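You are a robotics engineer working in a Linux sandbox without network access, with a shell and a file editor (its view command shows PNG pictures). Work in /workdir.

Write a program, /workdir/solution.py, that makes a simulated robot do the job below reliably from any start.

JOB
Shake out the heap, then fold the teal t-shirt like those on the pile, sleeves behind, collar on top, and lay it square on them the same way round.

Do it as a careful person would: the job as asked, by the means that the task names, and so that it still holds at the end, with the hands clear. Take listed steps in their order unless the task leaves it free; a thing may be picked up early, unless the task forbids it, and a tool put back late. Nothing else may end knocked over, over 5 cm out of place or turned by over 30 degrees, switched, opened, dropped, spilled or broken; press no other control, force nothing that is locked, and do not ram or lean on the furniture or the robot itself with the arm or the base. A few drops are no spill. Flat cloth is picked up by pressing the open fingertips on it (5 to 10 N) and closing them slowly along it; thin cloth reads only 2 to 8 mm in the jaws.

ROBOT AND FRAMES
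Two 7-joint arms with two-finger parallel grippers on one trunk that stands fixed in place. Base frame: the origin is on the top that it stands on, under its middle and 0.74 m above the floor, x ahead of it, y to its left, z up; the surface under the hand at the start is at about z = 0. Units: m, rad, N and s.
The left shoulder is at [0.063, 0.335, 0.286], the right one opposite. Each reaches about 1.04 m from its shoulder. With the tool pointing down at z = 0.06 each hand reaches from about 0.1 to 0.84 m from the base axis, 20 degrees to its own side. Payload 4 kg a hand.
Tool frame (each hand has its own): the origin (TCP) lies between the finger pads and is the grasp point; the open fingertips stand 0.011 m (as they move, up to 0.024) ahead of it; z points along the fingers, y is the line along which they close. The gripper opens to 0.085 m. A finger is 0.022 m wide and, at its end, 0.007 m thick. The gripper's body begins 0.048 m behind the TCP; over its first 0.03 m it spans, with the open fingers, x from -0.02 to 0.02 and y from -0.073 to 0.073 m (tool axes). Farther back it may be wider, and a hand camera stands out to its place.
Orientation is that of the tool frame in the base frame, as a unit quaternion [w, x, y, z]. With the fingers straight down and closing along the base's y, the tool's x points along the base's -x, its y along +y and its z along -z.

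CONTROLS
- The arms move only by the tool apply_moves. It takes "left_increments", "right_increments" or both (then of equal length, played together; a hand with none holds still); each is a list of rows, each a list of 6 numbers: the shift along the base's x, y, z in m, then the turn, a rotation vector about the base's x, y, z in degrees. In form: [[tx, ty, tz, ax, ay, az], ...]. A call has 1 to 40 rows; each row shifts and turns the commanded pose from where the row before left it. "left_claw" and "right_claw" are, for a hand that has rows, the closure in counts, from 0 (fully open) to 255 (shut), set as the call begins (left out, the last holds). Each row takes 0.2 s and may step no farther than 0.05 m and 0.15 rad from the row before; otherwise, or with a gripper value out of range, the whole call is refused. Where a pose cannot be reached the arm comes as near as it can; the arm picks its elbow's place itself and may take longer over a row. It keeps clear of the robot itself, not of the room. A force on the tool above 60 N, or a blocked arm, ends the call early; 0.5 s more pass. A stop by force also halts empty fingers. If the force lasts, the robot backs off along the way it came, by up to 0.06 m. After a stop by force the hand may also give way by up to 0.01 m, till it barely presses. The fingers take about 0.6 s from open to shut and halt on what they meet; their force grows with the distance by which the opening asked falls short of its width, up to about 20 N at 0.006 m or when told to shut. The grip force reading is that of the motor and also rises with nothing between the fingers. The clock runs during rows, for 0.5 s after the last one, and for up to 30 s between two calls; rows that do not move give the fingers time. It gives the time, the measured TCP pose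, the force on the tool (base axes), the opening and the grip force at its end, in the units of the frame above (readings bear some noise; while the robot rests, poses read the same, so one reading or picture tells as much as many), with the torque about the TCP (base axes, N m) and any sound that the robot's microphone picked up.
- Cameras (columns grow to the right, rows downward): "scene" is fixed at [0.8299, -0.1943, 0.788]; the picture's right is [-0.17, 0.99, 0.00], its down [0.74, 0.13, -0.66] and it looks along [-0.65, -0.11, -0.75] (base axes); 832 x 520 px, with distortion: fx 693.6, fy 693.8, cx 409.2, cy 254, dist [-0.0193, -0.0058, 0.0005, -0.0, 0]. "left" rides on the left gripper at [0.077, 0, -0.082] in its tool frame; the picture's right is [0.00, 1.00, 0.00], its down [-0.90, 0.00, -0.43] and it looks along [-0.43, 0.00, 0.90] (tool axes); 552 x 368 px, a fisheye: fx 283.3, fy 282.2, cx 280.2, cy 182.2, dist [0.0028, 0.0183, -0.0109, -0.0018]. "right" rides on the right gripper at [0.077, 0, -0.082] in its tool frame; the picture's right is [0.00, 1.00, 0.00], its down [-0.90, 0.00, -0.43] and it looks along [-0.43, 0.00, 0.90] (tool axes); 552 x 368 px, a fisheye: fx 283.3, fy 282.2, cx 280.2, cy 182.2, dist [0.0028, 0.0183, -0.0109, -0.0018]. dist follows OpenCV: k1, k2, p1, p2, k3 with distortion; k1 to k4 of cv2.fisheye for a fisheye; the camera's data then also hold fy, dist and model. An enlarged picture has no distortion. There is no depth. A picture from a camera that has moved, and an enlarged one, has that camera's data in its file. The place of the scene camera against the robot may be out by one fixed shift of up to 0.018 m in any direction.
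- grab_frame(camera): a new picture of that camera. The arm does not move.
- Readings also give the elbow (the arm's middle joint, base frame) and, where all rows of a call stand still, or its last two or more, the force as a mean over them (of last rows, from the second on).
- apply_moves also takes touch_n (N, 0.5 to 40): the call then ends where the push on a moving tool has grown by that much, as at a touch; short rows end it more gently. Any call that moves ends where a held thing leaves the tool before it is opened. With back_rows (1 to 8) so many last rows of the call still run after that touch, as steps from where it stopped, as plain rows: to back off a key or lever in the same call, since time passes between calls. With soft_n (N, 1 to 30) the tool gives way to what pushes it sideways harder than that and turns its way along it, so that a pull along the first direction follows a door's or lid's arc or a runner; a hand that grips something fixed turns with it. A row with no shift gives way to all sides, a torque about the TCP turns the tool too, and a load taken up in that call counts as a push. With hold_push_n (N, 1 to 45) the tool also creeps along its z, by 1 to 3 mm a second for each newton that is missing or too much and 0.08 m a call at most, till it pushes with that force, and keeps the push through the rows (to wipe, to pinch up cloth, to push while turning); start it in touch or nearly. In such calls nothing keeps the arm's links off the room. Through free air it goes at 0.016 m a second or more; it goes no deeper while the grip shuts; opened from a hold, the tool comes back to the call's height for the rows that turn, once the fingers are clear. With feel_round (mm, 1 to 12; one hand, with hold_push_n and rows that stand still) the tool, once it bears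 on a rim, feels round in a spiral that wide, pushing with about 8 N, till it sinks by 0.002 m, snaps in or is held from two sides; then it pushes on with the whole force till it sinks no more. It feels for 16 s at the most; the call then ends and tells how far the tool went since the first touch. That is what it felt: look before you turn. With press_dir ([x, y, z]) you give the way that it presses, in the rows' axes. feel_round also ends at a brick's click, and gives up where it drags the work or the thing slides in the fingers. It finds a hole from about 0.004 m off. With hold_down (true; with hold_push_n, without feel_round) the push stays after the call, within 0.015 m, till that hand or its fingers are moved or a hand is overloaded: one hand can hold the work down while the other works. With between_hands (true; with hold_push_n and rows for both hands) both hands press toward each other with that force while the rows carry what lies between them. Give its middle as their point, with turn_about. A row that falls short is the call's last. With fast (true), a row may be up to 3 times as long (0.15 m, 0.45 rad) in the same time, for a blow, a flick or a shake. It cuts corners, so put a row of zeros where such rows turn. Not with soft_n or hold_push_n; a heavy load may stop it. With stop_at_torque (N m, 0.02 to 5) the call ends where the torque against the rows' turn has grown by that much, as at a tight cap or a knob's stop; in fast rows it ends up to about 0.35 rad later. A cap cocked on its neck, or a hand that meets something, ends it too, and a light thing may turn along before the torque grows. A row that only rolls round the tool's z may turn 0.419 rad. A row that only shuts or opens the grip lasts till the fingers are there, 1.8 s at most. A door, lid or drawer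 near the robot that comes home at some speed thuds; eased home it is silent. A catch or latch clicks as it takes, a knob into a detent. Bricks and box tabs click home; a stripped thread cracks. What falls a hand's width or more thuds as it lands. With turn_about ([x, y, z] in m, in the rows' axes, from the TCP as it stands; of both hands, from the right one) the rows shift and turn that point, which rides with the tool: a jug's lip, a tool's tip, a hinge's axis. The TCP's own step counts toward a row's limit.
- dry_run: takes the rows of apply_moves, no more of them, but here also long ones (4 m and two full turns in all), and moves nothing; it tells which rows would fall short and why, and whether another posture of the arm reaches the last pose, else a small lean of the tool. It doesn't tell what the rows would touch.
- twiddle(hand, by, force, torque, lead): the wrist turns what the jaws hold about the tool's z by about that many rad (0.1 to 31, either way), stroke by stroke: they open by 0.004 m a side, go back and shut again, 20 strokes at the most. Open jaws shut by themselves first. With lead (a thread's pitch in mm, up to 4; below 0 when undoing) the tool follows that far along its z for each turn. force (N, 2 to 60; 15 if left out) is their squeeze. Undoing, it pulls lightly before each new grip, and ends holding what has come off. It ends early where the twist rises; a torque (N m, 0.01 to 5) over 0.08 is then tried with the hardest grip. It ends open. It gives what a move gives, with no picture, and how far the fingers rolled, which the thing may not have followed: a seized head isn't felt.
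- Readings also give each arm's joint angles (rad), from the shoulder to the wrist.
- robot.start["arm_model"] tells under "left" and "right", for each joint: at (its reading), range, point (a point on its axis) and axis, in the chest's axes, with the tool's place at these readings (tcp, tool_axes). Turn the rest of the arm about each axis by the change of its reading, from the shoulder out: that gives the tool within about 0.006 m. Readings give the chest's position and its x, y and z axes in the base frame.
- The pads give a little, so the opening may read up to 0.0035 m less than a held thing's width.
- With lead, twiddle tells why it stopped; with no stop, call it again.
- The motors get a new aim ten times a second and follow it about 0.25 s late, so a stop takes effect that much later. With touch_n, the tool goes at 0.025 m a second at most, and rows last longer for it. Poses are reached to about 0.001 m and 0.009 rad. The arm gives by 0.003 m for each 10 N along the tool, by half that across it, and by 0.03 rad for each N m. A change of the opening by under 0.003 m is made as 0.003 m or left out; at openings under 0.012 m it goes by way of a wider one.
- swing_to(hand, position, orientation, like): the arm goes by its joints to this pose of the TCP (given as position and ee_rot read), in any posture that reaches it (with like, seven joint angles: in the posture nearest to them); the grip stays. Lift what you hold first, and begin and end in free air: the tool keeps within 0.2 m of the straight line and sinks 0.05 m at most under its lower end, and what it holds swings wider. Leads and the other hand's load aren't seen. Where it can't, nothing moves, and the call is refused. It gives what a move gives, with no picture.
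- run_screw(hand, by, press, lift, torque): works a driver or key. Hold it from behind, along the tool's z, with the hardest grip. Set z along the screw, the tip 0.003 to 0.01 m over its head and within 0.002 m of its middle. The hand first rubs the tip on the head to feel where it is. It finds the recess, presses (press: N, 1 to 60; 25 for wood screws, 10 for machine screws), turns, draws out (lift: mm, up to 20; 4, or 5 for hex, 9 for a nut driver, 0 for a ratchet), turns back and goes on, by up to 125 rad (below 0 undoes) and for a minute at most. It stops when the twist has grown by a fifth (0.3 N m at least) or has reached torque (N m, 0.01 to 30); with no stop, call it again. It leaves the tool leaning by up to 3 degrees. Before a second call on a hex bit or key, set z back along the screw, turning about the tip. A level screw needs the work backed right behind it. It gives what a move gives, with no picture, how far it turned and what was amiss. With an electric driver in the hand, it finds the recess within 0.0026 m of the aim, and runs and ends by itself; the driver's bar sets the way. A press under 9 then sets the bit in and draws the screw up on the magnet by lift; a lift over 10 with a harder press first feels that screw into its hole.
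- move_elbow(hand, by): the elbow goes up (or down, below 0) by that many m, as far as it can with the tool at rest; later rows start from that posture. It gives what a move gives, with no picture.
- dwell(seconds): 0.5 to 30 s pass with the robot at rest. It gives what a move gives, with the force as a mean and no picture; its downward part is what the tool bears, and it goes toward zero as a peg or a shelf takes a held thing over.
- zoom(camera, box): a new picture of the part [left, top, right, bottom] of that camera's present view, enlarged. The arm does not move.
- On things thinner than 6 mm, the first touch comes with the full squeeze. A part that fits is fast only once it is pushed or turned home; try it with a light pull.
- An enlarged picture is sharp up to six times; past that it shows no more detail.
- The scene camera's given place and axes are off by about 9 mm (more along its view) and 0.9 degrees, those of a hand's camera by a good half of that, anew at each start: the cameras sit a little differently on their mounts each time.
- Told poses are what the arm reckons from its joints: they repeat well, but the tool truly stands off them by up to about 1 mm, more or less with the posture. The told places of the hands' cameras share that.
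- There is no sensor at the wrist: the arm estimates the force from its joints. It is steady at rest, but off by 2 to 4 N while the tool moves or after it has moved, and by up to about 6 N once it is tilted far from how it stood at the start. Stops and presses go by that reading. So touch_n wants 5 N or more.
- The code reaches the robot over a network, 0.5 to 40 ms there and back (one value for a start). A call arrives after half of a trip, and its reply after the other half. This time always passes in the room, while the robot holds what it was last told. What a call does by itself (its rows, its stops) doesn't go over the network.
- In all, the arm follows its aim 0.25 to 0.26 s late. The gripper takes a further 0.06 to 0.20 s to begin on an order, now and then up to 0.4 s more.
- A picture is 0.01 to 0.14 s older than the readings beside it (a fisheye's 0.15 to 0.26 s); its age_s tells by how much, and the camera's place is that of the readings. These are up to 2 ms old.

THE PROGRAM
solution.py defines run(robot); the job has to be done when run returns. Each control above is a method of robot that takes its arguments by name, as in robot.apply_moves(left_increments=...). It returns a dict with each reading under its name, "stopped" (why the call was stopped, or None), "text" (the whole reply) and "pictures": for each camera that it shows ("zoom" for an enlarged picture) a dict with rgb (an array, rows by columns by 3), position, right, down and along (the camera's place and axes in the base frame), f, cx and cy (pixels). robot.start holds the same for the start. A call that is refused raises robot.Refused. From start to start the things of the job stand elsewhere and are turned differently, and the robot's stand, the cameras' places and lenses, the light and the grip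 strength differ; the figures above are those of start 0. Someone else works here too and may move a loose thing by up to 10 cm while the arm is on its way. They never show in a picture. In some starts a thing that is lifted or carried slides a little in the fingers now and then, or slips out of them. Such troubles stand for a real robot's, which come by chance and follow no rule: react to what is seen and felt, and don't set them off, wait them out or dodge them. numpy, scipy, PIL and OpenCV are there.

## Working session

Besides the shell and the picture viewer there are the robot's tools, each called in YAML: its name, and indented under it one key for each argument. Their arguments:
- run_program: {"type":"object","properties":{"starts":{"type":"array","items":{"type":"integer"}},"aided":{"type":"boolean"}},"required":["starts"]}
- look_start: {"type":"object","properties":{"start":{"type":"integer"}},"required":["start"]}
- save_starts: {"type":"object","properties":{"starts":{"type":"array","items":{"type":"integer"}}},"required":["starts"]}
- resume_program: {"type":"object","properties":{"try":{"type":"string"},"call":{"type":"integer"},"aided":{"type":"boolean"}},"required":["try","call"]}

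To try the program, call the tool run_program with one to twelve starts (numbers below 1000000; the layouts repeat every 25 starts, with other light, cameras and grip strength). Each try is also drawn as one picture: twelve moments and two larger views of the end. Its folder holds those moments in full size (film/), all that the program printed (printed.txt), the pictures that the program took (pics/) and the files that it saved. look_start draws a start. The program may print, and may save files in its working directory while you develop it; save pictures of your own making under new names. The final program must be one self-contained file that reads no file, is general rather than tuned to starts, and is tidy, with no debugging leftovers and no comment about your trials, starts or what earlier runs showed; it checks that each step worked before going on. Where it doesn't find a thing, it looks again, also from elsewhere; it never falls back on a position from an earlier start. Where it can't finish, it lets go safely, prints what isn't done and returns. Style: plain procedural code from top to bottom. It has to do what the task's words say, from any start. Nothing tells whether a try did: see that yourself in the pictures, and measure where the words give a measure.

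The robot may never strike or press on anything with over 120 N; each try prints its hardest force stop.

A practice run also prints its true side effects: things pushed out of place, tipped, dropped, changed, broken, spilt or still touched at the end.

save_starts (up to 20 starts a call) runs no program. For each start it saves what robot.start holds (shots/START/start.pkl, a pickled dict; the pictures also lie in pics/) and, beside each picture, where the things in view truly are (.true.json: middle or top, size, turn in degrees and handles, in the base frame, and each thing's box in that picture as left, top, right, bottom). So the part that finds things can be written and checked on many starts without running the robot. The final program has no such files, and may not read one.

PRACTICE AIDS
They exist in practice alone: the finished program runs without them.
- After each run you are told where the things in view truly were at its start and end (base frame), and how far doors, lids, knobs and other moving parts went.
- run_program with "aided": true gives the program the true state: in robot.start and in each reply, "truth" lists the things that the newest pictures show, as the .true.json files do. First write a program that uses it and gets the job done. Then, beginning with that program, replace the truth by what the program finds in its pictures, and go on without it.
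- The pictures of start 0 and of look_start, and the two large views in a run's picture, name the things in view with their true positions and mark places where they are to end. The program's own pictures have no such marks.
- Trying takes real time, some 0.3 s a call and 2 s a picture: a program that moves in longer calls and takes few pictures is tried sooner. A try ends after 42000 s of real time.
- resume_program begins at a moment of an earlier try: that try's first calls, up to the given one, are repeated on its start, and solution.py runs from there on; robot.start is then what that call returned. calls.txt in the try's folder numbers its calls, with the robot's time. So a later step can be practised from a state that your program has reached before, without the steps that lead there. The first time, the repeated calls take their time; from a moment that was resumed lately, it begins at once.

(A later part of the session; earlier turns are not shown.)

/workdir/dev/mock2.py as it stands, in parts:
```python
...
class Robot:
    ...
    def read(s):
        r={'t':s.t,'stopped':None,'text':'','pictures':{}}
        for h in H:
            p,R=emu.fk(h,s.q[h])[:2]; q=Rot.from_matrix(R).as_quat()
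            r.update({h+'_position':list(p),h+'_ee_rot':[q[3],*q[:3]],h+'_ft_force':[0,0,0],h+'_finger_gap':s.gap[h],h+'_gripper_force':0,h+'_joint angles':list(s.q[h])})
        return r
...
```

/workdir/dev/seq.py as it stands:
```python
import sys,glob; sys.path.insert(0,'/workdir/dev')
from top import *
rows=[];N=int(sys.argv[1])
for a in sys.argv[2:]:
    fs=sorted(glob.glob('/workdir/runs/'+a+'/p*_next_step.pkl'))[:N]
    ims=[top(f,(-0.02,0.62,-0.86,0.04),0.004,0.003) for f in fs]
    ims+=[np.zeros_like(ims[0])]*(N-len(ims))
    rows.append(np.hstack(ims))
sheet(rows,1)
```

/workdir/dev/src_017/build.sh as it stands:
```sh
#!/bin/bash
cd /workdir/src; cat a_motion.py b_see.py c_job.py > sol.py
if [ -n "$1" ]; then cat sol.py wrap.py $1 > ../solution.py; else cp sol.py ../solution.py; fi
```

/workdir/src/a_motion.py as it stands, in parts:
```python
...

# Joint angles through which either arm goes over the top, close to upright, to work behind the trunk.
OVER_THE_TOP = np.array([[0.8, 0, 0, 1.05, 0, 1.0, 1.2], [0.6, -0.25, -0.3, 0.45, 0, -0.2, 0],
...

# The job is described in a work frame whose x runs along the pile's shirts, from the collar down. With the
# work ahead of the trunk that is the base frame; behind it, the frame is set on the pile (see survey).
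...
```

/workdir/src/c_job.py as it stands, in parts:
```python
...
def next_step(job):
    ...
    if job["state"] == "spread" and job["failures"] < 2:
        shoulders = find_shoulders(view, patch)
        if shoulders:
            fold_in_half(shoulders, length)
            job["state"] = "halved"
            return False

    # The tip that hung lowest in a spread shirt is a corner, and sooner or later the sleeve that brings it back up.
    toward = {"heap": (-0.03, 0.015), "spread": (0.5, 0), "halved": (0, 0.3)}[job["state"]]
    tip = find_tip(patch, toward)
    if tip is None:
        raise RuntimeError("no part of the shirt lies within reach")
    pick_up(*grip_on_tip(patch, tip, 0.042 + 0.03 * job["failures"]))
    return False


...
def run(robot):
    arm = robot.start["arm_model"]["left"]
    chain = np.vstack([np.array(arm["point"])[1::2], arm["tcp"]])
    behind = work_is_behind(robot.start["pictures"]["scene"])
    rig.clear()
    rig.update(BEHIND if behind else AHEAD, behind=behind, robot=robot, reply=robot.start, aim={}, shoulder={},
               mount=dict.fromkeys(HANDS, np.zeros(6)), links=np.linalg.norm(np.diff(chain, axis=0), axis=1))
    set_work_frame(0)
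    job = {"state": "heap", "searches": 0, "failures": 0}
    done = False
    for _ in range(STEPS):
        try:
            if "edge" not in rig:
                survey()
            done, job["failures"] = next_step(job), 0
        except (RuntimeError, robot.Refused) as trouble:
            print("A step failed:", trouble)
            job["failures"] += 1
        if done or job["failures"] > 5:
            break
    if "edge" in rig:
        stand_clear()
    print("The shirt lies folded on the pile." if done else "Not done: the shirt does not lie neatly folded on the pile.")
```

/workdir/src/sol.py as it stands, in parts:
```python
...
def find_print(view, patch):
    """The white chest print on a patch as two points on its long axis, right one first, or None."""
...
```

```bash
cd /workdir; python3 dev/seq.py 3 018_start609 018_start613; grep -E "\->|p0" runs/018_start609/log.txt | tail -22 | cut -c1-250
```

```text
  -> true_up_camera 0.0374
  -> find_pile {'middle': [0.3728, 0.1154], 'yaw': 0.4738, 'length': 0.3497, 'width': 0.2713, 'top': 0.0374, 'print': [[0.3881, 0.0796], [0.3893, 0.157]], 'slant': 88.6063, 'near': -0.024}
  -> find_table_edge 0.576
   p007_right_look_at_heap call 23
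  -> find_pile {'middle': [0.372, 0.1068], 'yaw': 0.0, 'length': 0.348, 'width': 0.2903, 'top': 0.0374, 'print': [[0.3876, 0.0802], [0.3888, 0.1567]], 'slant': 89.0783, 'near': -0.042}
  -> find_pile {'middle': [0.372, 0.1068], 'yaw': 0.0, 'length': 0.348, 'width': 0.2903, 'top': 0.0374, 'print': [[0.3876, 0.0802], [0.3888, 0.1567]], 'slant': 89.0783, 'near': -0.042}
  -> find_tip [0.228, -0.222]
  -> grip_on_tip [0.2477, -0.2329, 130]
   p008_right_shake_out call 40
  -> grip_on_tip [0.4267, -0.1804, 110]
  -> take_lowest_corner 0.654
   p009_right_next_step call 55
  -> find_pile {'middle': [0.3744, 0.105], 'yaw': -0.0, 'length': 0.3471, 'width': 0.294, 'top': 0.0374, 'print': [[0.3883, 0.0809], [0.3894, 0.1568]], 'slant': 89.2028, 'near': -0.046}
  -> find_shoulders {'right': [0.4998, -0.439, -77.8176], 'left': [0.2325, -0.1407, -17.804]}
  -> find_tip [0.522, -0.636]
  -> grip_on_tip [0.505, -0.6203, 140]
   p010_right_shake_out call 86
  -> grip_on_tip [0.3609, -0.2523, 70]
  -> take_lowest_corner 0.72
   p011_right_next_step call 101
  -> find_pile {'middle': [0.3743, 0.1046], 'yaw': -0.0, 'length': 0.3475, 'width': 0.2948, 'top': 0.0374, 'print': [[0.3882, 0.0809], [0.3894, 0.1567]], 'slant': 89.126, 'near': -0.046}
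  -> find_shoulders {'right': [0.454, -0.5628, -85.2541], 'left': [0.2728, -0.1938, -38.3018]}
```

View /workdir/pics/m.png

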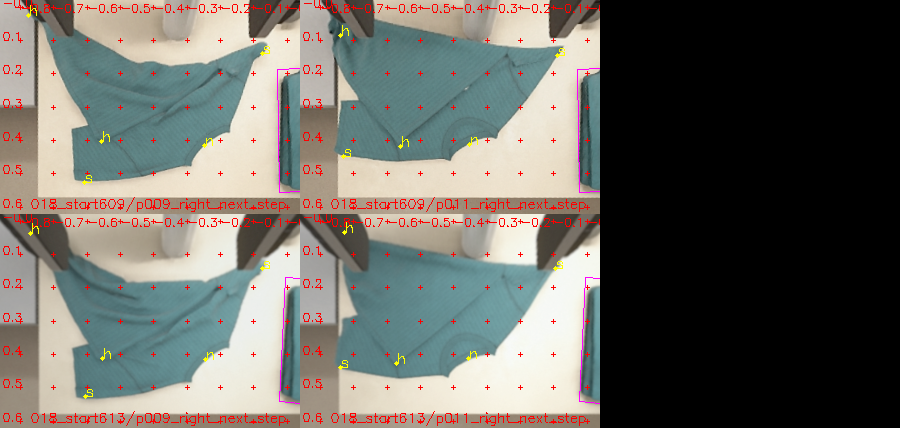

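```bash
cd /workdir; python3 - <<'E'
s=open('src/a_motion.py').read()
a=s.index("# Joint angles through which"); b=s.index("# The job is described")
s=s[:a]+'''# Joint angles through which either arm swings its hand level over the mast's head, to work behind the trunk.
OVER_THE_TOP = np.array([[0.8, 0.1, 0, 1.0, 0, 1.0, 1.2], [0.6, -0.25, -0.3, 0.45, 0, 1.1, 0],
                         [0.45, -0.25, -1.3, 0.45, 0, 0.98, 0], [0.3, -0.22, -2.3, 0.45, 0, 0.9, 0],
                         [0.3, -0.45, -2.4, 1.35, -0.3, 1.45, 0]])

'''+s[b:]
open('src/a_motion.py','w').write(s)
s=open('src/c_job.py').read()
s=s.replace('''    toward = {"heap": (-0.03, 0.015), "spread": (0.5, 0), "halved": (0, 0.3)}[job["state"]]
''','''    face = -1 if find_print(view, patch) is None else 1
    toward = {"heap": (-0.03, 0.015), "spread": (0.5, 0), "halved": (0, 0.3 * face)}[job["state"]]
''')
s=s.replace('''"searches": 0, "failures": 0}''','''"searches": 0, "failures": 0, "knocks": 0}''')
s=s.replace('''            job["failures"] += 1
        if done or job["failures"] > 5:''','''            job["failures"] += 1
            job["knocks"] += "force" in str(trouble)
        if done or job["failures"] > 5 or job["knocks"] > ("edge" in rig):''')
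open('src/c_job.py','w').write(s)
E
cd src; ./build.sh x2.py; python3 ../dev/names.py; cd ..; for s in 2 3 6 18; do python3 dev/mock2.py $s 0.12 0 q; done; python3 dev/mock2.py 2 0.12 0 | cut -c1-250
```

```text
unused: []
2 0.12 0.0 t 142

3 0.12 0.0 t 142

6 0.12 0.0 t 139

18 0.12 0.0 t 142

  1 t=  3.8 face_the_wor swing d0.05 off0.00 gap 0.21 wall 0.12 lamp 0.43 mast 0.242 0.227 lim j7 0.58 j6 0.77 [0.26 -1.07 0.31] 0 [0.1 0.3 0.7 1.6 -0.2 1.3 -2.5] [-0.07 -0.8  0.69] 60 [0.8 0.1 0.  1. -0.  1.  1.2]
  2 t=  8.1 face_the_wor swing d0.05 off0.01 gap 0.23 wall 0.12 lamp 0.12 mast 0.242 0.202 lim j7 0.58 j4 0.41 [0.26 -1.07 0.31] 0 [0.1 0.3 0.7 1.6 -0.2 1.3 -2.5] [0.01 -0.47 1.08] 105 [0.6 -0.2 -0.3 0.4 -0.  1.1 0. ]
  3 t= 11.9 face_the_wor swing d0.04 off0.10 gap 0.45 wall 0.12 lamp 0.10 mast 0.242 0.086 lim j7 0.58 j4 0.39 [0.26 -1.07 0.31] 0 [0.1 0.3 0.7 1.6 -0.2 1.3 -2.5] [0.35 -0.28 1.04] 102 [0.4 -0.2 -1.4 0.4 -0.  1.  0. ]
  4 t= 15.5 face_the_wor swing d0.04 off0.11 gap 0.51 wall 0.12 lamp 0.16 mast 0.242 0.087 lim j7 0.58 j4 0.39 [0.26 -1.07 0.31] 0 [0.1 0.3 0.7 1.6 -0.2 1.3 -2.5] [0.43 0.04 0.98] 94 [0.2 -0.2 -2.3 0.4 -0.1 0.9 0.1]
  5 t= 18.8 face_the_wor swing d0.12 off0.05 gap 0.55 wall 0.12 lamp 0.21 mast 0.242 0.167 lim j7 0.58 j4 0.40 [0.26 -1.07 0.31] 0 [0.1 0.3 0.7 1.6 -0.2 1.3 -2.5] [0.3 0.06 0.32] 0 [0.2 -0.5 -2.4 1.3 -0.3 1.5 0. ]
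  6 t= 23.3 face_the_wor swing d0.15 off0.00 gap 0.51 wall 0.04 lamp 0.44 mast 0.227 0.242 lim j7 0.58 j6 0.58 [-0.2 -0.67 0.69] 60 [0.8 0.1 0.  1. -0.  1. -1.2] [0.3 0.06 0.32] 0 [0.2 -0.5 -2.4 1.3 -0.3 1.5 0. ]
  7 t= 27.5 face_the_wor swing d0.05 off0.01 gap 0.51 wall 0.04 lamp 0.33 mast 0.202 0.242 lim j4 0.41 j6 0.58 [0.13 -0.59 1.08] 105 [0.6 -0.2 -0.3 0.4 0.  1.1 0. ] [0.3 0.06 0.32] 0 [0.2 -0.5 -2.4 1.3 -0.3 1.5 0. ]
  8 t= 31.4 face_the_wor swing d0.04 off0.10 gap 0.43 wall 0.12 lamp 0.21 mast 0.086 0.242 lim j4 0.39 j6 0.58 [0.32 -0.25 1.04] 102 [0.4 -0.2 -1.4 0.4 -0.  1.  0. ] [0.3 0.06 0.32] 0 [0.2 -0.5 -2.4 1.3 -0.3 1.5 0. ]
  9 t= 35.0 face_the_wor swing d0.04 off0.11 gap 0.40 wall 0.12 lamp 0.27 mast 0.087 0.242 lim j4 0.39 j6 0.58 [0.64 -0.17 0.98] 94 [0.2 -0.2 -2.3 0.4 -0.1 0.9 0.1] [0.3 0.06 0.32] 0 [0.2 -0.5 -2.4 1.3 -0.3 1.5 0. ]
 10 t= 38.3 face_the_wor swing d0.12 off0.05 gap 0.33 wall 0.12 lamp 0.50 mast 0.167 0.242 lim j4 0.40 j6 0.58 [0.66 -0.3  0.32] 0 [0.2 -0.5 -2.4 1.3 -0.3 1.5 0. ] [0.3 0.06 0.32] 0 [0.2 -0.5 -2.4 1.3 -0.3 1.5 0. ]
 11 t= 39.2 look_down    r 2 gap 0.43 wall 0.12 lamp 0.43 mast 0.242 0.164 lim j6 0.63 j6 0.46 [0.68 -0.43 0.32] 0 [0.6 -0.2 -2.4 1.6 -0.2 1.4 -0.3] [0.27 0.02 0.44] 10 [0.3 -0.2 -2.4 1.3 -0.2 1.6 0.4]
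 12 t= 40.3 look_down    r 3 gap 0.48 wall 0.12 lamp 0.44 mast 0.242 0.195 lim j6 0.66 j6 0.32 [0.68 -0.43 0.32] 0 [0.6 -0.2 -2.4 1.6 -0.2 1.4 -0.3] [0.35 0.12 0.44] 12 [0.3 -0.5 -2.3 0.8 -0.3 1.7 -0.4]
 13 t= 41.4 survey       r 3 gap 0.44 wall 0.12 lamp 0.53 mast 0.242 0.242 lim j6 0.66 j6 0.47 [0.68 -0.43 0.32] 0 [0.6 -0.2 -2.4 1.6 -0.2 1.4 -0.3] [0.41 0.11 0.18] 2 [0.1 -0.8 -2.3 1.2 -0.6 1.3 -0.7]
 14 t= 43.3 survey       r 7 gap 0.42 wall 0.12 lamp 0.46 mast 0.242 0.080 lim j6 0.66 j3 0.20 [0.68 -0.43 0.32] 0 [0.6 -0.2 -2.4 1.6 -0.2 1.4 -0.3] [0.3 -0.03 0.22] 35 [-0.5 -0.2 -2.8 2.2 -1.  0.7 1.8]
 15 t= 47.2 untwist      swing d0.02 off0.06 gap 0.41 wall 0.12 lamp 0.46 mast 0.242 0.071 lim j6 0.66 j3 0.21 [0.68 -0.43 0.32] 0 [0.6 -0.2 -2.4 1.6 -0.2 1.4 -0.3] [0.3 -0.03 0.22] 35 [0.3 -0.4 -1.8 2.2 -1.2 1.1 2.1]
 16 t= 49.1 survey       r 7 gap 0.35 wall 0.12 lamp 0.50 mast 0.242 0.075 lim j6 0.66 j6 0.06 [0.68 -0.43 0.32] 0 [0.6 -0.2 -2.4 1.6 -0.2 1.4 -0.3] [0.39 0.11 0.4 ] 15 [-0.1 -0.7 -2.2 0.6 -0.9 2.  2.3]
 17 t= 51.4 look_down    r 9 gap 0.36 wall 0.12 lamp 0.41 mast 0.242 0.086 lim j6 0.66 j6 0.10 [0.68 -0.43 0.32] 0 [0.6 -0.2 -2.4 1.6 -0.2 1.4 -0.3] [0.33 -0.1  0.48] 14 [0.4 -0.5 -1.3 1.2 -0.7 1.8 0.3]
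 18 t= 53.3 pick_up      r 7 gap 0.34 wall 0.12 lamp 0.43 mast 0.242 0.032 lim j6 0.66 j6 0.28 [0.68 -0.43 0.32] 0 [0.6 -0.2 -2.4 1.6 -0.2 1.4 -0.3] [0.25 -0.23 0.27] 5 [0.3 -0.2 -1.8 1.9 -0.2 1.1 2.1]
 19 t= 54.2 pinch        r 2 gap 0.37 wall 0.12 lamp 0.48 mast 0.242 0.031 lim j6 0.66 j4 0.40 [0.68 -0.43 0.32] 0 [0.6 -0.2 -2.4 1.6 -0.2 1.4 -0.3] [0.25 -0.23 0.16] 3 [-0. -0.4 -2.  2.1 -0.5 0.8 2.5]
 20 t= 55.3 pinch        r 3 gap 0.36 wall 0.12 lamp 0.51 mast 0.242 0.026 lim j6 0.66 j7 0.28 [0.68 -0.43 0.32] 0 [0.6 -0.2 -2.4 1.6 -0.2 1.4 -0.3] [0.25 -0.23 0.04] 3 [-0.3 -0.7 -2.4 2.2 -0.9 0.5 2.8]
 21 t= 56.4 pinch        r 3 gap 0.37 wall 0.12 lamp 0.55 mast 0.242 0.026 lim j6 0.66 j7 0.20 [0.68 -0.43 0.32] 0 [0.6 -0.2 -2.4 1.6 -0.2 1.4 -0.3] [0.25 -0.23 0.02] 3 [-0.4 -0.7 -2.4 2.3 -1.  0.5 2.9]
 28 t= 64.7 shake        r18 gap 0.35 wall 0.12 lamp 0.21 mast 0.242 0.039 lim j6 0.66 j6 0.00 [0.68 -0.43 0.32] 0 [0.6 -0.2 -2.4 1.6 -0.2 1.4 -0.3] [0.42 -0.08 0.89] 77 [0.4 -0.4 -1.1 0.4 -0.8 1.4 -0.2]
 29 t= 67.6 shake        r12 gap 0.39 wall 0.07 lamp 0.21 mast 0.242 0.117 lim j6 0.66 j4 0.40 [0.68 -0.43 0.32] 0 [0.6 -0.2 -2.4 1.6 -0.2 1.4 -0.3] [0.42 -0.08 0.89] 77 [0.4 -0.3 -1.4 0.4 -0.4 1.3 -0.3]
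 30 t= 69.1 take_lowest_ r 5 gap 0.26 wall 0.12 lamp 0.23 mast 0.242 0.129 lim j6 0.66 j4 0.41 [0.68 -0.43 0.32] 0 [0.6 -0.2 -2.4 1.6 -0.2 1.4 -0.3] [0.6 -0.16 0.8 ] 79 [-0.1 -0.6 -1.6 0.4 -0.6 1.1 -0.4]
 31 t= 73.0 take_lowest_ r17 gap 0.26 wall 0.09 lamp 0.28 mast 0.242 0.087 lim j3 0.36 j6 0.29 [0.62 -0.3  0.3 ] 13 [0.2 -0.4 -2.7 1.5 0.1 1.3 1.5] [0.29 -0.09 0.62] 31 [1. -0.3 -1.3 0.9 -0.2 1.7 -0.2]
 32 t= 74.5 pinch        r 5 gap 0.15 wall 0.09 lamp 0.28 mast 0.103 0.101 lim j3 0.35 j6 0.29 [0.43 -0.12 0.15] 2 [-0.5 -0.7 -2.7 1.3 -0.3 1.1 2. ] [0.29 -0.09 0.62] 31 [1. -0.3 -1.3 0.9 -0.2 1.7 -0.2]
 33 t= 75.6 pinch        r 3 gap 0.17 wall 0.09 lamp 0.28 mast 0.106 0.101 lim j3 0.28 j6 0.29 [0.43 -0.12 0.04] 0 [-0.6 -0.9 -2.8 1.4 -0.4 0.9 2.1] [0.29 -0.09 0.62] 31 [1. -0.3 -1.3 0.9 -0.2 1.7 -0.2]
 34 t= 76.7 pinch        r 3 gap 0.22 wall 0.09 lamp 0.28 mast 0.115 0.101 lim j3 0.27 j6 0.29 [0.43 -0.12 0.02] 0 [-0.6 -0.9 -2.8 1.4 -0.4 0.8 2.1] [0.29 -0.09 0.62] 31 [1. -0.3 -1.3 0.9 -0.2 1.7 -0.2]
 40 t= 84.3 shake_out    r18 gap 0.20 wall 0.11 lamp 0.28 mast 0.121 0.106 lim j6 0.18 j6 0.08 [0.87 -0.51 0.38] 6 [0.7 -0.4 -2.7 1.1 -0.2 1.6 -0. ] [0.65 0.13 0.38] 35 [-0.2 -0.9 -2.2 0.4 -0.9 1.3 1.8]
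 41 t= 88.2 shake_out    r17 gap 0.41 wall 0.12 lamp 0.53 mast 0.086 0.222 lim j4 0.08 j4 0.09 [0.39 -0.47 0.04] 10 [-0.4 -0.6 -2.5 2.4 -0.6 0.5 1.5] [0.04 -0.06 0.04] 13 [0.7 -0.7 -2.2 2.4 -0.8 0.7 2.1]
 43 t= 90.0 let_go       r 3 gap 0.38 wall 0.10 lamp 0.49 mast 0.091 0.229 lim j4 0.08 j4 0.09 [0.39 -0.47 0.17] 2 [0.2 -0. -2.1 2.4 0.  0.8 0.8] [0.05 -0.07 0.17] 15 [0.9 -0.3 -1.9 2.3 -0.4 1.1 1.8]
 44 t= 91.9 look_down    r 7 gap 0.34 wall 0.09 lamp 0.41 mast 0.120 0.048 lim j4 0.21 j4 0.31 [0.68 -0.43 0.32] 1 [0.5 -0.2 -2.5 1.6 -0.1 1.4 -0.3] [0.33 -0.1  0.48] 13 [1.8 0.3 -1.2 1.2 0.3 1.6 -0.5]
 45 t= 93.6 pinch        r 6 gap 0.21 wall 0.12 lamp 0.43 mast 0.161 0.067 lim j3 0.56 j4 0.19 [0.5 -0.22 0.15] 0 [-0.1 -0.7 -2.3 1.6 -0.5 1.1 -0.4] [0.13 -0.08 0.15] 1 [1.9 0.2 -1.1 2.3 0.3 0.7 -0.9]
 46 t= 97.7 untwist      swing d0.03 off0.07 gap 0.21 wall 0.08 lamp 0.47 mast 0.161 0.161 lim j3 0.72 j4 0.19 [0.5 -0.22 0.15] 0 [-0.1 -0.7 -2.3 1.6 -0.5 1.1 -0.4] [0.13 -0.08 0.15] 1 [0.9 -0.4 -1.6 2.3 -0.6 0.8 0.3]
 47 t= 98.8 pinch        r 3 gap 0.20 wall 0.12 lamp 0.52 mast 0.150 0.191 lim j3 0.59 j4 0.09 [0.5 -0.22 0.04] 0 [-0.2 -0.8 -2.5 1.8 -0.7 0.8 -0.3] [0.13 -0.08 0.04] 3 [0.3 -0.7 -2.2 2.4 -1.1 0.6 0.8]
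 48 t= 99.7 pinch        r 2 gap 0.20 wall 0.12 lamp 0.55 mast 0.154 0.188 lim j3 0.57 j4 0.08 [0.5 -0.22 0.02] 0 [-0.2 -0.9 -2.5 1.8 -0.7 0.8 -0.3] [0.13 -0.08 0.02] 3 [0.3 -0.7 -2.3 2.5 -1.2 0.6 0.9]
 53 t=106.6 fold_in_half r18 gap 0.16 wall 0.05 lamp 0.34 mast 0.033 0.204 lim j6 0.17 j4 0.12 [0.22 -0.13 0.65] 53 [-0.4 -0.5 -2.1 0.5 0.1 1.6 0.5] [0.18 0.27 0.67] 55 [1. -0.7 -1.2 0.4 -0.6 1.8 -2.2]
 55 t=110.4 fold_in_half r13 gap 0.27 wall 0.06 lamp 0.35 mast 0.036 0.242 lim j6 0.34 j6 0.28 [0.56 -0.17 0.37] 25 [0. -0.3 -2.4 1.5 -0.4 1.1 0. ] [0.55 0.24 0.38] 44 [0.3 -1.1 -1.5 0.4 -0.9 1.4 -2.1]
 56 t=113.5 fold_in_half r13 gap 0.21 wall 0.12 lamp 0.62 mast 0.031 0.242 lim j3 0.63 j4 0.42 [0.24 -0.16 0.06] 7 [-0.7 -0.9 -2.4 1.6 -0.6 0.8 0.4] [0.23 0.24 0.07] 0 [0.7 -1.2 -1.8 1.4 -1.2 1.4 -2.1]
 58 t=115.1 let_go       r 2 gap 0.20 wall 0.12 lamp 0.68 mast 0.037 0.242 lim j3 0.72 j6 0.45 [0.24 -0.15 0.17] 12 [-0.5 -0.8 -2.3 1.3 -0.4 1.2 0.2] [0.23 0.24 0.17] 0 [0.7 -1.1 -1.7 1.3 -1.1 1.6 -2.2]
 59 t=117.0 look_down    r 7 gap 0.20 wall 0.12 lamp 0.41 mast 0.049 0.079 lim j6 0.65 j6 0.38 [0.68 -0.43 0.32] 2 [0.6 -0.3 -2.4 1.6 -0.1 1.4 -0.3] [0.33 -0.1  0.48] 13 [0.3 -0.3 -1.8 1.2 -0.3 1.7 0.1]
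 60 t=118.7 pinch        r 6 gap 0.10 wall 0.12 lamp 0.44 mast 0.142 0.090 lim j3 0.34 j6 0.46 [0.49 -0.08 0.16] 0 [-0.5 -0.8 -2.7 1.1 -0.3 1.3 1.6] [0.25 -0.08 0.16] 1 [0.4 -0.5 -2.  2.1 -0.5 0.9 0.3]
 61 t=119.8 pinch        r 3 gap 0.10 wall 0.12 lamp 0.52 mast 0.148 0.152 lim j3 0.31 j4 0.37 [0.49 -0.08 0.04] 0 [-0.5 -1. -2.7 1.2 -0.4 1.  1.7] [0.25 -0.08 0.04] 0 [0.1 -0.7 -2.3 2.2 -0.9 0.6 0.6]
 62 t=120.9 pinch        r 3 gap 0.10 wall 0.12 lamp 0.56 mast 0.153 0.155 lim j3 0.30 j4 0.35 [0.49 -0.08 0.02] 0 [-0.5 -1. -2.8 1.2 -0.4 1.  1.7] [0.25 -0.08 0.02] 0 [0.1 -0.7 -2.4 2.2 -1.  0.6 0.6]
 68 t=128.1 fold_onto_pi r16 gap 0.10 wall 0.11 lamp 0.33 mast 0.065 0.091 lim j6 0.24 j6 0.07 [0.51 0.06 0.54] 43 [-0.6 -0.7 -2.7 0.4 -0.4 1.3 1.5] [0.26 0.07 0.54] 12 [0.5 -0.4 -1.8 0.8 -0.5 2. -0.7]
 70 t=131.3 fold_onto_pi r10 gap 0.11 wall 0.12 lamp 0.35 mast 0.084 0.232 lim j3 0.25 j6 0.08 [0.51 0.29 0.34] 65 [-0.6 -1.1 -2.8 0.4 -0.5 0.5 1.7] [0.26 0.31 0.36] 3 [0.4 -0.9 -2.  0.5 -0.9 1.9 -1.1]
 71 t=134.4 fold_onto_pi r13 gap 0.10 wall 0.12 lamp 0.54 mast 0.105 0.236 lim j3 0.26 j6 0.14 [0.51 0.01 0.08] 1 [-0.5 -1.2 -2.7 0.6 -0.4 1.4 1.6] [0.26 0.01 0.08] 0 [0.4 -0.8 -2.1 2. -0.9 0.9 0.3]
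 73 t=136.2 fold_onto_pi r 3 gap 0.10 wall 0.12 lamp 0.57 mast 0.141 0.200 lim j3 0.31 j4 0.53 [0.51 -0.03 0.09] 0 [-0.5 -1. -2.7 0.9 -0.4 1.3 1.6] [0.26 -0.03 0.09] 0 [0.4 -0.7 -2.1 2. -0.8 0.9 0.4]
 75 t=137.8 let_go       r 2 gap 0.10 wall 0.12 lamp 0.54 mast 0.140 0.207 lim j3 0.33 j4 0.58 [0.51 -0.03 0.17] 0 [-0.5 -1. -2.7 0.7 -0.3 1.5 1.6] [0.26 -0.03 0.17] 0 [0.5 -0.6 -1.9 1.9 -0.7 1.1 0.2]
 76 t=139.5 look_down    r 6 gap 0.12 wall 0.12 lamp 0.46 mast 0.159 0.225 lim j3 0.37 j6 0.22 [0.68 -0.43 0.32] 0 [0.6 -0.2 -2.3 1.6 -0.2 1.4 -0.3] [0.35 0.12 0.44] 11 [0.4 -0.6 -1.9 0.8 -0.6 1.8 -0.3]
 79 t=142.0 stand_clear  r 3 gap 0.54 wall 0.11 lamp 0.49 mast 0.242 0.242 lim j6 0.66 j6 0.21 [0.68 -0.43 0.32] 0 [0.6 -0.2 -2.3 1.6 -0.2 1.4 -0.3] [0.2 0.19 0.32] 2 [0.8 -0.6 -1.9 1.3 -0.6 1.6 -0. ]
```

```bash
cd /workdir; sed -i 's/\[\[0.8, 0.1, 0, 1.0, 0, 1.0, 1.2\]/[[0.8, -0.1, 0, 1.1, 0, 1.1, 1.2]/' src/a_motion.py; cd src; ./build.sh x2.py; cd ..; for s in 2 3 6 18; do python3 dev/mock2.py $s 0.12 0 | head -10 | cut -c1-110| sed -n '1p;2p;6p;7p'; done
```

```text
  1 t=  3.8 face_the_wor swing d0.05 off0.01 gap 0.21 wall 0.12 lamp 0.36 mast 0.242 0.215 lim j7 0.58 j6 0.77
  2 t=  8.1 face_the_wor swing d0.04 off0.01 gap 0.26 wall 0.12 lamp 0.12 mast 0.242 0.200 lim j7 0.58 j4 0.41
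  6 t= 23.3 face_the_wor swing d0.14 off0.01 gap 0.52 wall 0.12 lamp 0.43 mast 0.215 0.242 lim j7 0.58 j6 0.58
  7 t= 27.5 face_the_wor swing d0.04 off0.01 gap 0.52 wall 0.12 lamp 0.33 mast 0.200 0.242 lim j4 0.41 j6 0.58
  1 t=  3.8 face_the_wor swing d0.04 off0.01 gap 0.23 wall 0.12 lamp 0.36 mast 0.242 0.215 lim j6 0.67 j6 0.63
  2 t=  8.1 face_the_wor swing d0.04 off0.01 gap 0.30 wall 0.12 lamp 0.12 mast 0.242 0.200 lim j6 0.67 j4 0.40
  6 t= 23.0 face_the_wor swing d0.16 off0.00 gap 0.52 wall 0.12 lamp 0.42 mast 0.215 0.242 lim j6 0.67 j6 0.58
  7 t= 27.2 face_the_wor swing d0.04 off0.01 gap 0.52 wall 0.12 lamp 0.33 mast 0.200 0.242 lim j4 0.41 j6 0.58
  1 t=  3.9 face_the_wor swing d0.04 off0.00 gap 0.24 wall 0.12 lamp 0.36 mast 0.242 0.215 lim j7 0.31 j6 0.60
  2 t=  8.1 face_the_wor swing d0.04 off0.01 gap 0.28 wall 0.12 lamp 0.12 mast 0.242 0.200 lim j7 0.31 j4 0.41
  6 t= 24.1 face_the_wor swing d0.12 off0.00 gap 0.52 wall 0.12 lamp 0.44 mast 0.215 0.242 lim j7 0.31 j6 0.58
  7 t= 28.3 face_the_wor swing d0.04 off0.01 gap 0.52 wall 0.12 lamp 0.33 mast 0.200 0.242 lim j4 0.41 j6 0.58
  1 t=  3.8 face_the_wor swing d0.05 off0.00 gap 0.26 wall 0.12 lamp 0.36 mast 0.242 0.215 lim j7 0.63 j6 0.65
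  2 t=  8.0 face_the_wor swing d0.04 off0.01 gap 0.34 wall 0.12 lamp 0.12 mast 0.242 0.200 lim j7 0.63 j4 0.40
  6 t= 23.3 face_the_wor swing d0.17 off0.00 gap 0.52 wall 0.12 lamp 0.42 mast 0.215 0.242 lim j7 0.63 j6 0.58
  7 t= 27.6 face_the_wor swing d0.04 off0.01 gap 0.52 wall 0.12 lamp 0.33 mast 0.200 0.242 lim j4 0.41 j6 0.58
Exception ignored on flushing sys.stdout:
BrokenPipeError: [Errno 32] Broken pipe
Exception ignored on flushing sys.stdout:
BrokenPipeError: [Errno 32] Broken pipe
Exception ignored on flushing sys.stdout:
BrokenPipeError: [Errno 32] Broken pipe
Exception ignored on flushing sys.stdout:
BrokenPipeError: [Errno 32] Broken pipe
```

run_program:
  starts: [602,603,606,618,627,628,631,643,652,653,656,668]
  aided: true

```text
start 602: the program ran to its end; ended at 135 s after 69 calls; force stops 0; side effects: none; picture: runs/022_start602/film.png
truly, at the start (base frame, m): teal t-shirt middle [-0.188, 0.038, 0.041], its own corners (two of the hem, then the upper outer ends) [[-0.246, -0.038, 0.009], [-0.198, 0.06, 0.001], [-0.173, -0.099, 0.008], [-0.287, 0.03, 0.001]], the middle of its top edge [-0.088, 0.089, 0.004], 12% lying open
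truly, at the end (base frame, m): teal t-shirt middle [-0.243, -0.01, 0.004], its own corners (two of the hem, then the upper outer ends) [[-0.097, 0.172, 0.031], [-0.387, 0.106, 0.015], [-0.146, -0.393, 0.017], [-0.457, 0.099, -0.099]], the middle of its top edge [-0.392, -0.185, 0.026], 51% lying open
dev time limit

start 603: the program ran to its end; ended at 164 s after 88 calls; force stops 0; side effects: none; picture: runs/022_start603/film.png
truly, at the start (base frame, m): teal t-shirt middle [-0.188, 0.038, 0.041], its own corners (two of the hem, then the upper outer ends) [[-0.246, -0.038, 0.009], [-0.198, 0.06, 0.001], [-0.173, -0.099, 0.008], [-0.287, 0.03, 0.001]], the middle of its top edge [-0.088, 0.089, 0.004], 12% lying open
truly, at the end (base frame, m): teal t-shirt middle [-0.237, -0.087, 0.009], its own corners (two of the hem, then the upper outer ends) [[-0.107, 0.267, 0.022], [-0.383, 0.014, 0.016], [-0.147, -0.458, 0.018], [-0.492, 0.068, -0.03]], the middle of its top edge [-0.35, -0.257, 0.033], 50% lying open
dev time limit

start 606: the program ran to its end; ended at 132 s after 69 calls; force stops 0; side effects: none; picture: runs/022_start606/film.png
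truly, at the start (base frame, m): teal t-shirt middle [-0.188, 0.038, 0.041], its own corners (two of the hem, then the upper outer ends) [[-0.246, -0.038, 0.009], [-0.198, 0.06, 0.001], [-0.173, -0.099, 0.008], [-0.287, 0.03, 0.001]], the middle of its top edge [-0.088, 0.089, 0.004], 12% lying open
truly, at the end (base frame, m): teal t-shirt middle [-0.244, -0.012, 0.006], its own corners (two of the hem, then the upper outer ends) [[-0.086, 0.179, 0.026], [-0.372, 0.112, 0.006], [-0.132, -0.393, 0.012], [-0.468, 0.091, -0.095]], the middle of its top edge [-0.364, -0.159, 0.038], 48% lying open
dev time limit

start 618: the program ran to its end; ended at 132 s after 69 calls; force stops 0; side effects: none; picture: runs/022_start618/film.png
truly, at the start (base frame, m): teal t-shirt middle [-0.188, 0.038, 0.041], its own corners (two of the hem, then the upper outer ends) [[-0.246, -0.038, 0.009], [-0.198, 0.06, 0.001], [-0.173, -0.099, 0.008], [-0.287, 0.03, 0.001]], the middle of its top edge [-0.088, 0.089, 0.004], 12% lying open
truly, at the end (base frame, m): teal t-shirt middle [-0.26, -0.03, 0.003], its own corners (two of the hem, then the upper outer ends) [[-0.459, 0.103, -0.199], [-0.535, -0.084, 0.053], [-0.125, -0.379, 0.019], [-0.049, 0.239, 0.007]], the middle of its top edge [-0.166, -0.074, 0.001], 52% lying open
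dev time limit

start 627: the program ran to its end; ended at 140 s after 75 calls; force stops 0; side effects: none; picture: runs/022_start627/film.png
truly, at the start (base frame, m): teal t-shirt middle [-0.188, 0.038, 0.041], its own corners (two of the hem, then the upper outer ends) [[-0.246, -0.038, 0.009], [-0.198, 0.06, 0.001], [-0.173, -0.099, 0.008], [-0.287, 0.03, 0.001]], the middle of its top edge [-0.088, 0.089, 0.004], 12% lying open
truly, at the end (base frame, m): teal t-shirt middle [-0.237, -0.004, 0.003], its own corners (two of the hem, then the upper outer ends) [[-0.042, 0.142, 0.014], [-0.374, 0.116, 0.018], [-0.149, -0.376, 0.022], [-0.457, 0.093, -0.107]], the middle of its top edge [-0.392, -0.177, 0.011], 54% lying open
dev time limit

start 628: the program ran to its end; ended at 165 s after 88 calls; force stops 0; side effects: none; picture: runs/022_start628/film.png
truly, at the start (base frame, m): teal t-shirt middle [-0.188, 0.038, 0.041], its own corners (two of the hem, then the upper outer ends) [[-0.246, -0.038, 0.009], [-0.198, 0.06, 0.001], [-0.173, -0.099, 0.008], [-0.287, 0.03, 0.001]], the middle of its top edge [-0.088, 0.089, 0.004], 12% lying open
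truly, at the end (base frame, m): teal t-shirt middle [-0.215, -0.074, 0.011], its own corners (two of the hem, then the upper outer ends) [[-0.115, 0.26, 0.003], [-0.337, 0.036, 0.014], [-0.148, -0.45, 0.025], [-0.433, 0.119, -0.009]], the middle of its top edge [-0.346, -0.247, 0.002], 46% lying open
dev time limit

start 631: the program ran to its end; ended at 129 s after 69 calls; force stops 0; side effects: none; picture: runs/022_start631/film.png
truly, at the start (base frame, m): teal t-shirt middle [-0.188, 0.038, 0.041], its own corners (two of the hem, then the upper outer ends) [[-0.246, -0.038, 0.009], [-0.198, 0.06, 0.001], [-0.173, -0.099, 0.008], [-0.287, 0.03, 0.001]], the middle of its top edge [-0.088, 0.089, 0.004], 12% lying open
truly, at the end (base frame, m): teal t-shirt middle [-0.227, -0.002, 0.004], its own corners (two of the hem, then the upper outer ends) [[-0.069, 0.165, 0.015], [-0.363, 0.116, 0.017], [-0.139, -0.374, 0.01], [-0.448, 0.106, -0.097]], the middle of its top edge [-0.381, -0.177, 0.011], 53% lying open
dev time limit

start 643: the program ran to its end; ended at 137 s after 69 calls; force stops 0; side effects: none; picture: runs/022_start643/film.png
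truly, at the start (base frame, m): teal t-shirt middle [-0.188, 0.038, 0.041], its own corners (two of the hem, then the upper outer ends) [[-0.246, -0.038, 0.009], [-0.198, 0.06, 0.001], [-0.173, -0.099, 0.008], [-0.287, 0.03, 0.001]], the middle of its top edge [-0.088, 0.089, 0.004], 12% lying open
truly, at the end (base frame, m): teal t-shirt middle [-0.229, 0.003, 0.004], its own corners (two of the hem, then the upper outer ends) [[-0.124, 0.249, 0.033], [-0.367, 0.119, 0.017], [-0.125, -0.383, 0.013], [-0.452, 0.097, -0.1]], the middle of its top edge [-0.382, -0.179, 0.009], 53% lying open
dev time limit

start 652: the program ran to its end; ended at 136 s after 69 calls; force stops 0; side effects: none; picture: runs/022_start652/film.png
truly, at the start (base frame, m): teal t-shirt middle [-0.188, 0.038, 0.041], its own corners (two of the hem, then the upper outer ends) [[-0.246, -0.038, 0.009], [-0.198, 0.06, 0.001], [-0.173, -0.099, 0.008], [-0.287, 0.03, 0.001]], the middle of its top edge [-0.088, 0.089, 0.004], 12% lying open
truly, at the end (base frame, m): teal t-shirt middle [-0.256, -0.015, 0.004], its own corners (two of the hem, then the upper outer ends) [[-0.096, 0.177, 0.03], [-0.407, 0.085, 0.014], [-0.138, -0.398, 0.015], [-0.468, 0.096, -0.1]], the middle of its top edge [-0.381, -0.168, 0.023], 48% lying open
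dev time limit

start 653: the program ran to its end; ended at 160 s after 88 calls; force stops 0; side effects: none; picture: runs/022_start653/film.png
truly, at the start (base frame, m): teal t-shirt middle [-0.188, 0.038, 0.041], its own corners (two of the hem, then the upper outer ends) [[-0.246, -0.038, 0.009], [-0.198, 0.06, 0.001], [-0.173, -0.099, 0.008], [-0.287, 0.03, 0.001]], the middle of its top edge [-0.088, 0.089, 0.004], 12% lying open
truly, at the end (base frame, m): teal t-shirt middle [-0.247, -0.076, 0.008], its own corners (two of the hem, then the upper outer ends) [[-0.112, 0.252, 0.004], [-0.404, 0.02, 0.006], [-0.148, -0.447, 0.011], [-0.488, 0.091, -0.033]], the middle of its top edge [-0.374, -0.242, 0.04], 51% lying open
dev time limit

start 656: the program ran to its end; ended at 130 s after 69 calls; force stops 0; side effects: none; picture: runs/022_start656/film.png
truly, at the start (base frame, m): teal t-shirt middle [-0.188, 0.038, 0.041], its own corners (two of the hem, then the upper outer ends) [[-0.246, -0.038, 0.009], [-0.198, 0.06, 0.001], [-0.173, -0.099, 0.008], [-0.287, 0.03, 0.001]], the middle of its top edge [-0.088, 0.089, 0.004], 12% lying open
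truly, at the end (base frame, m): teal t-shirt middle [-0.252, -0.011, 0.004], its own corners (two of the hem, then the upper outer ends) [[-0.095, 0.182, 0.024], [-0.403, 0.095, 0.018], [-0.136, -0.388, 0.013], [-0.473, 0.09, -0.098]], the middle of its top edge [-0.376, -0.169, 0.044], 49% lying open
dev time limit

start 668: the program ran to its end; ended at 138 s after 69 calls; force stops 0; side effects: none; picture: runs/022_start668/film.png
truly, at the start (base frame, m): teal t-shirt middle [-0.188, 0.038, 0.041], its own corners (two of the hem, then the upper outer ends) [[-0.246, -0.038, 0.009], [-0.198, 0.06, 0.001], [-0.173, -0.099, 0.008], [-0.287, 0.03, 0.001]], the middle of its top edge [-0.088, 0.089, 0.004], 12% lying open
truly, at the end (base frame, m): teal t-shirt middle [-0.242, -0.003, 0.003], its own corners (two of the hem, then the upper outer ends) [[-0.107, 0.208, 0.031], [-0.395, 0.101, 0.019], [-0.127, -0.386, 0.019], [-0.467, 0.096, -0.098]], the middle of its top edge [-0.381, -0.185, 0.03], 54% lying open
dev time limit
```

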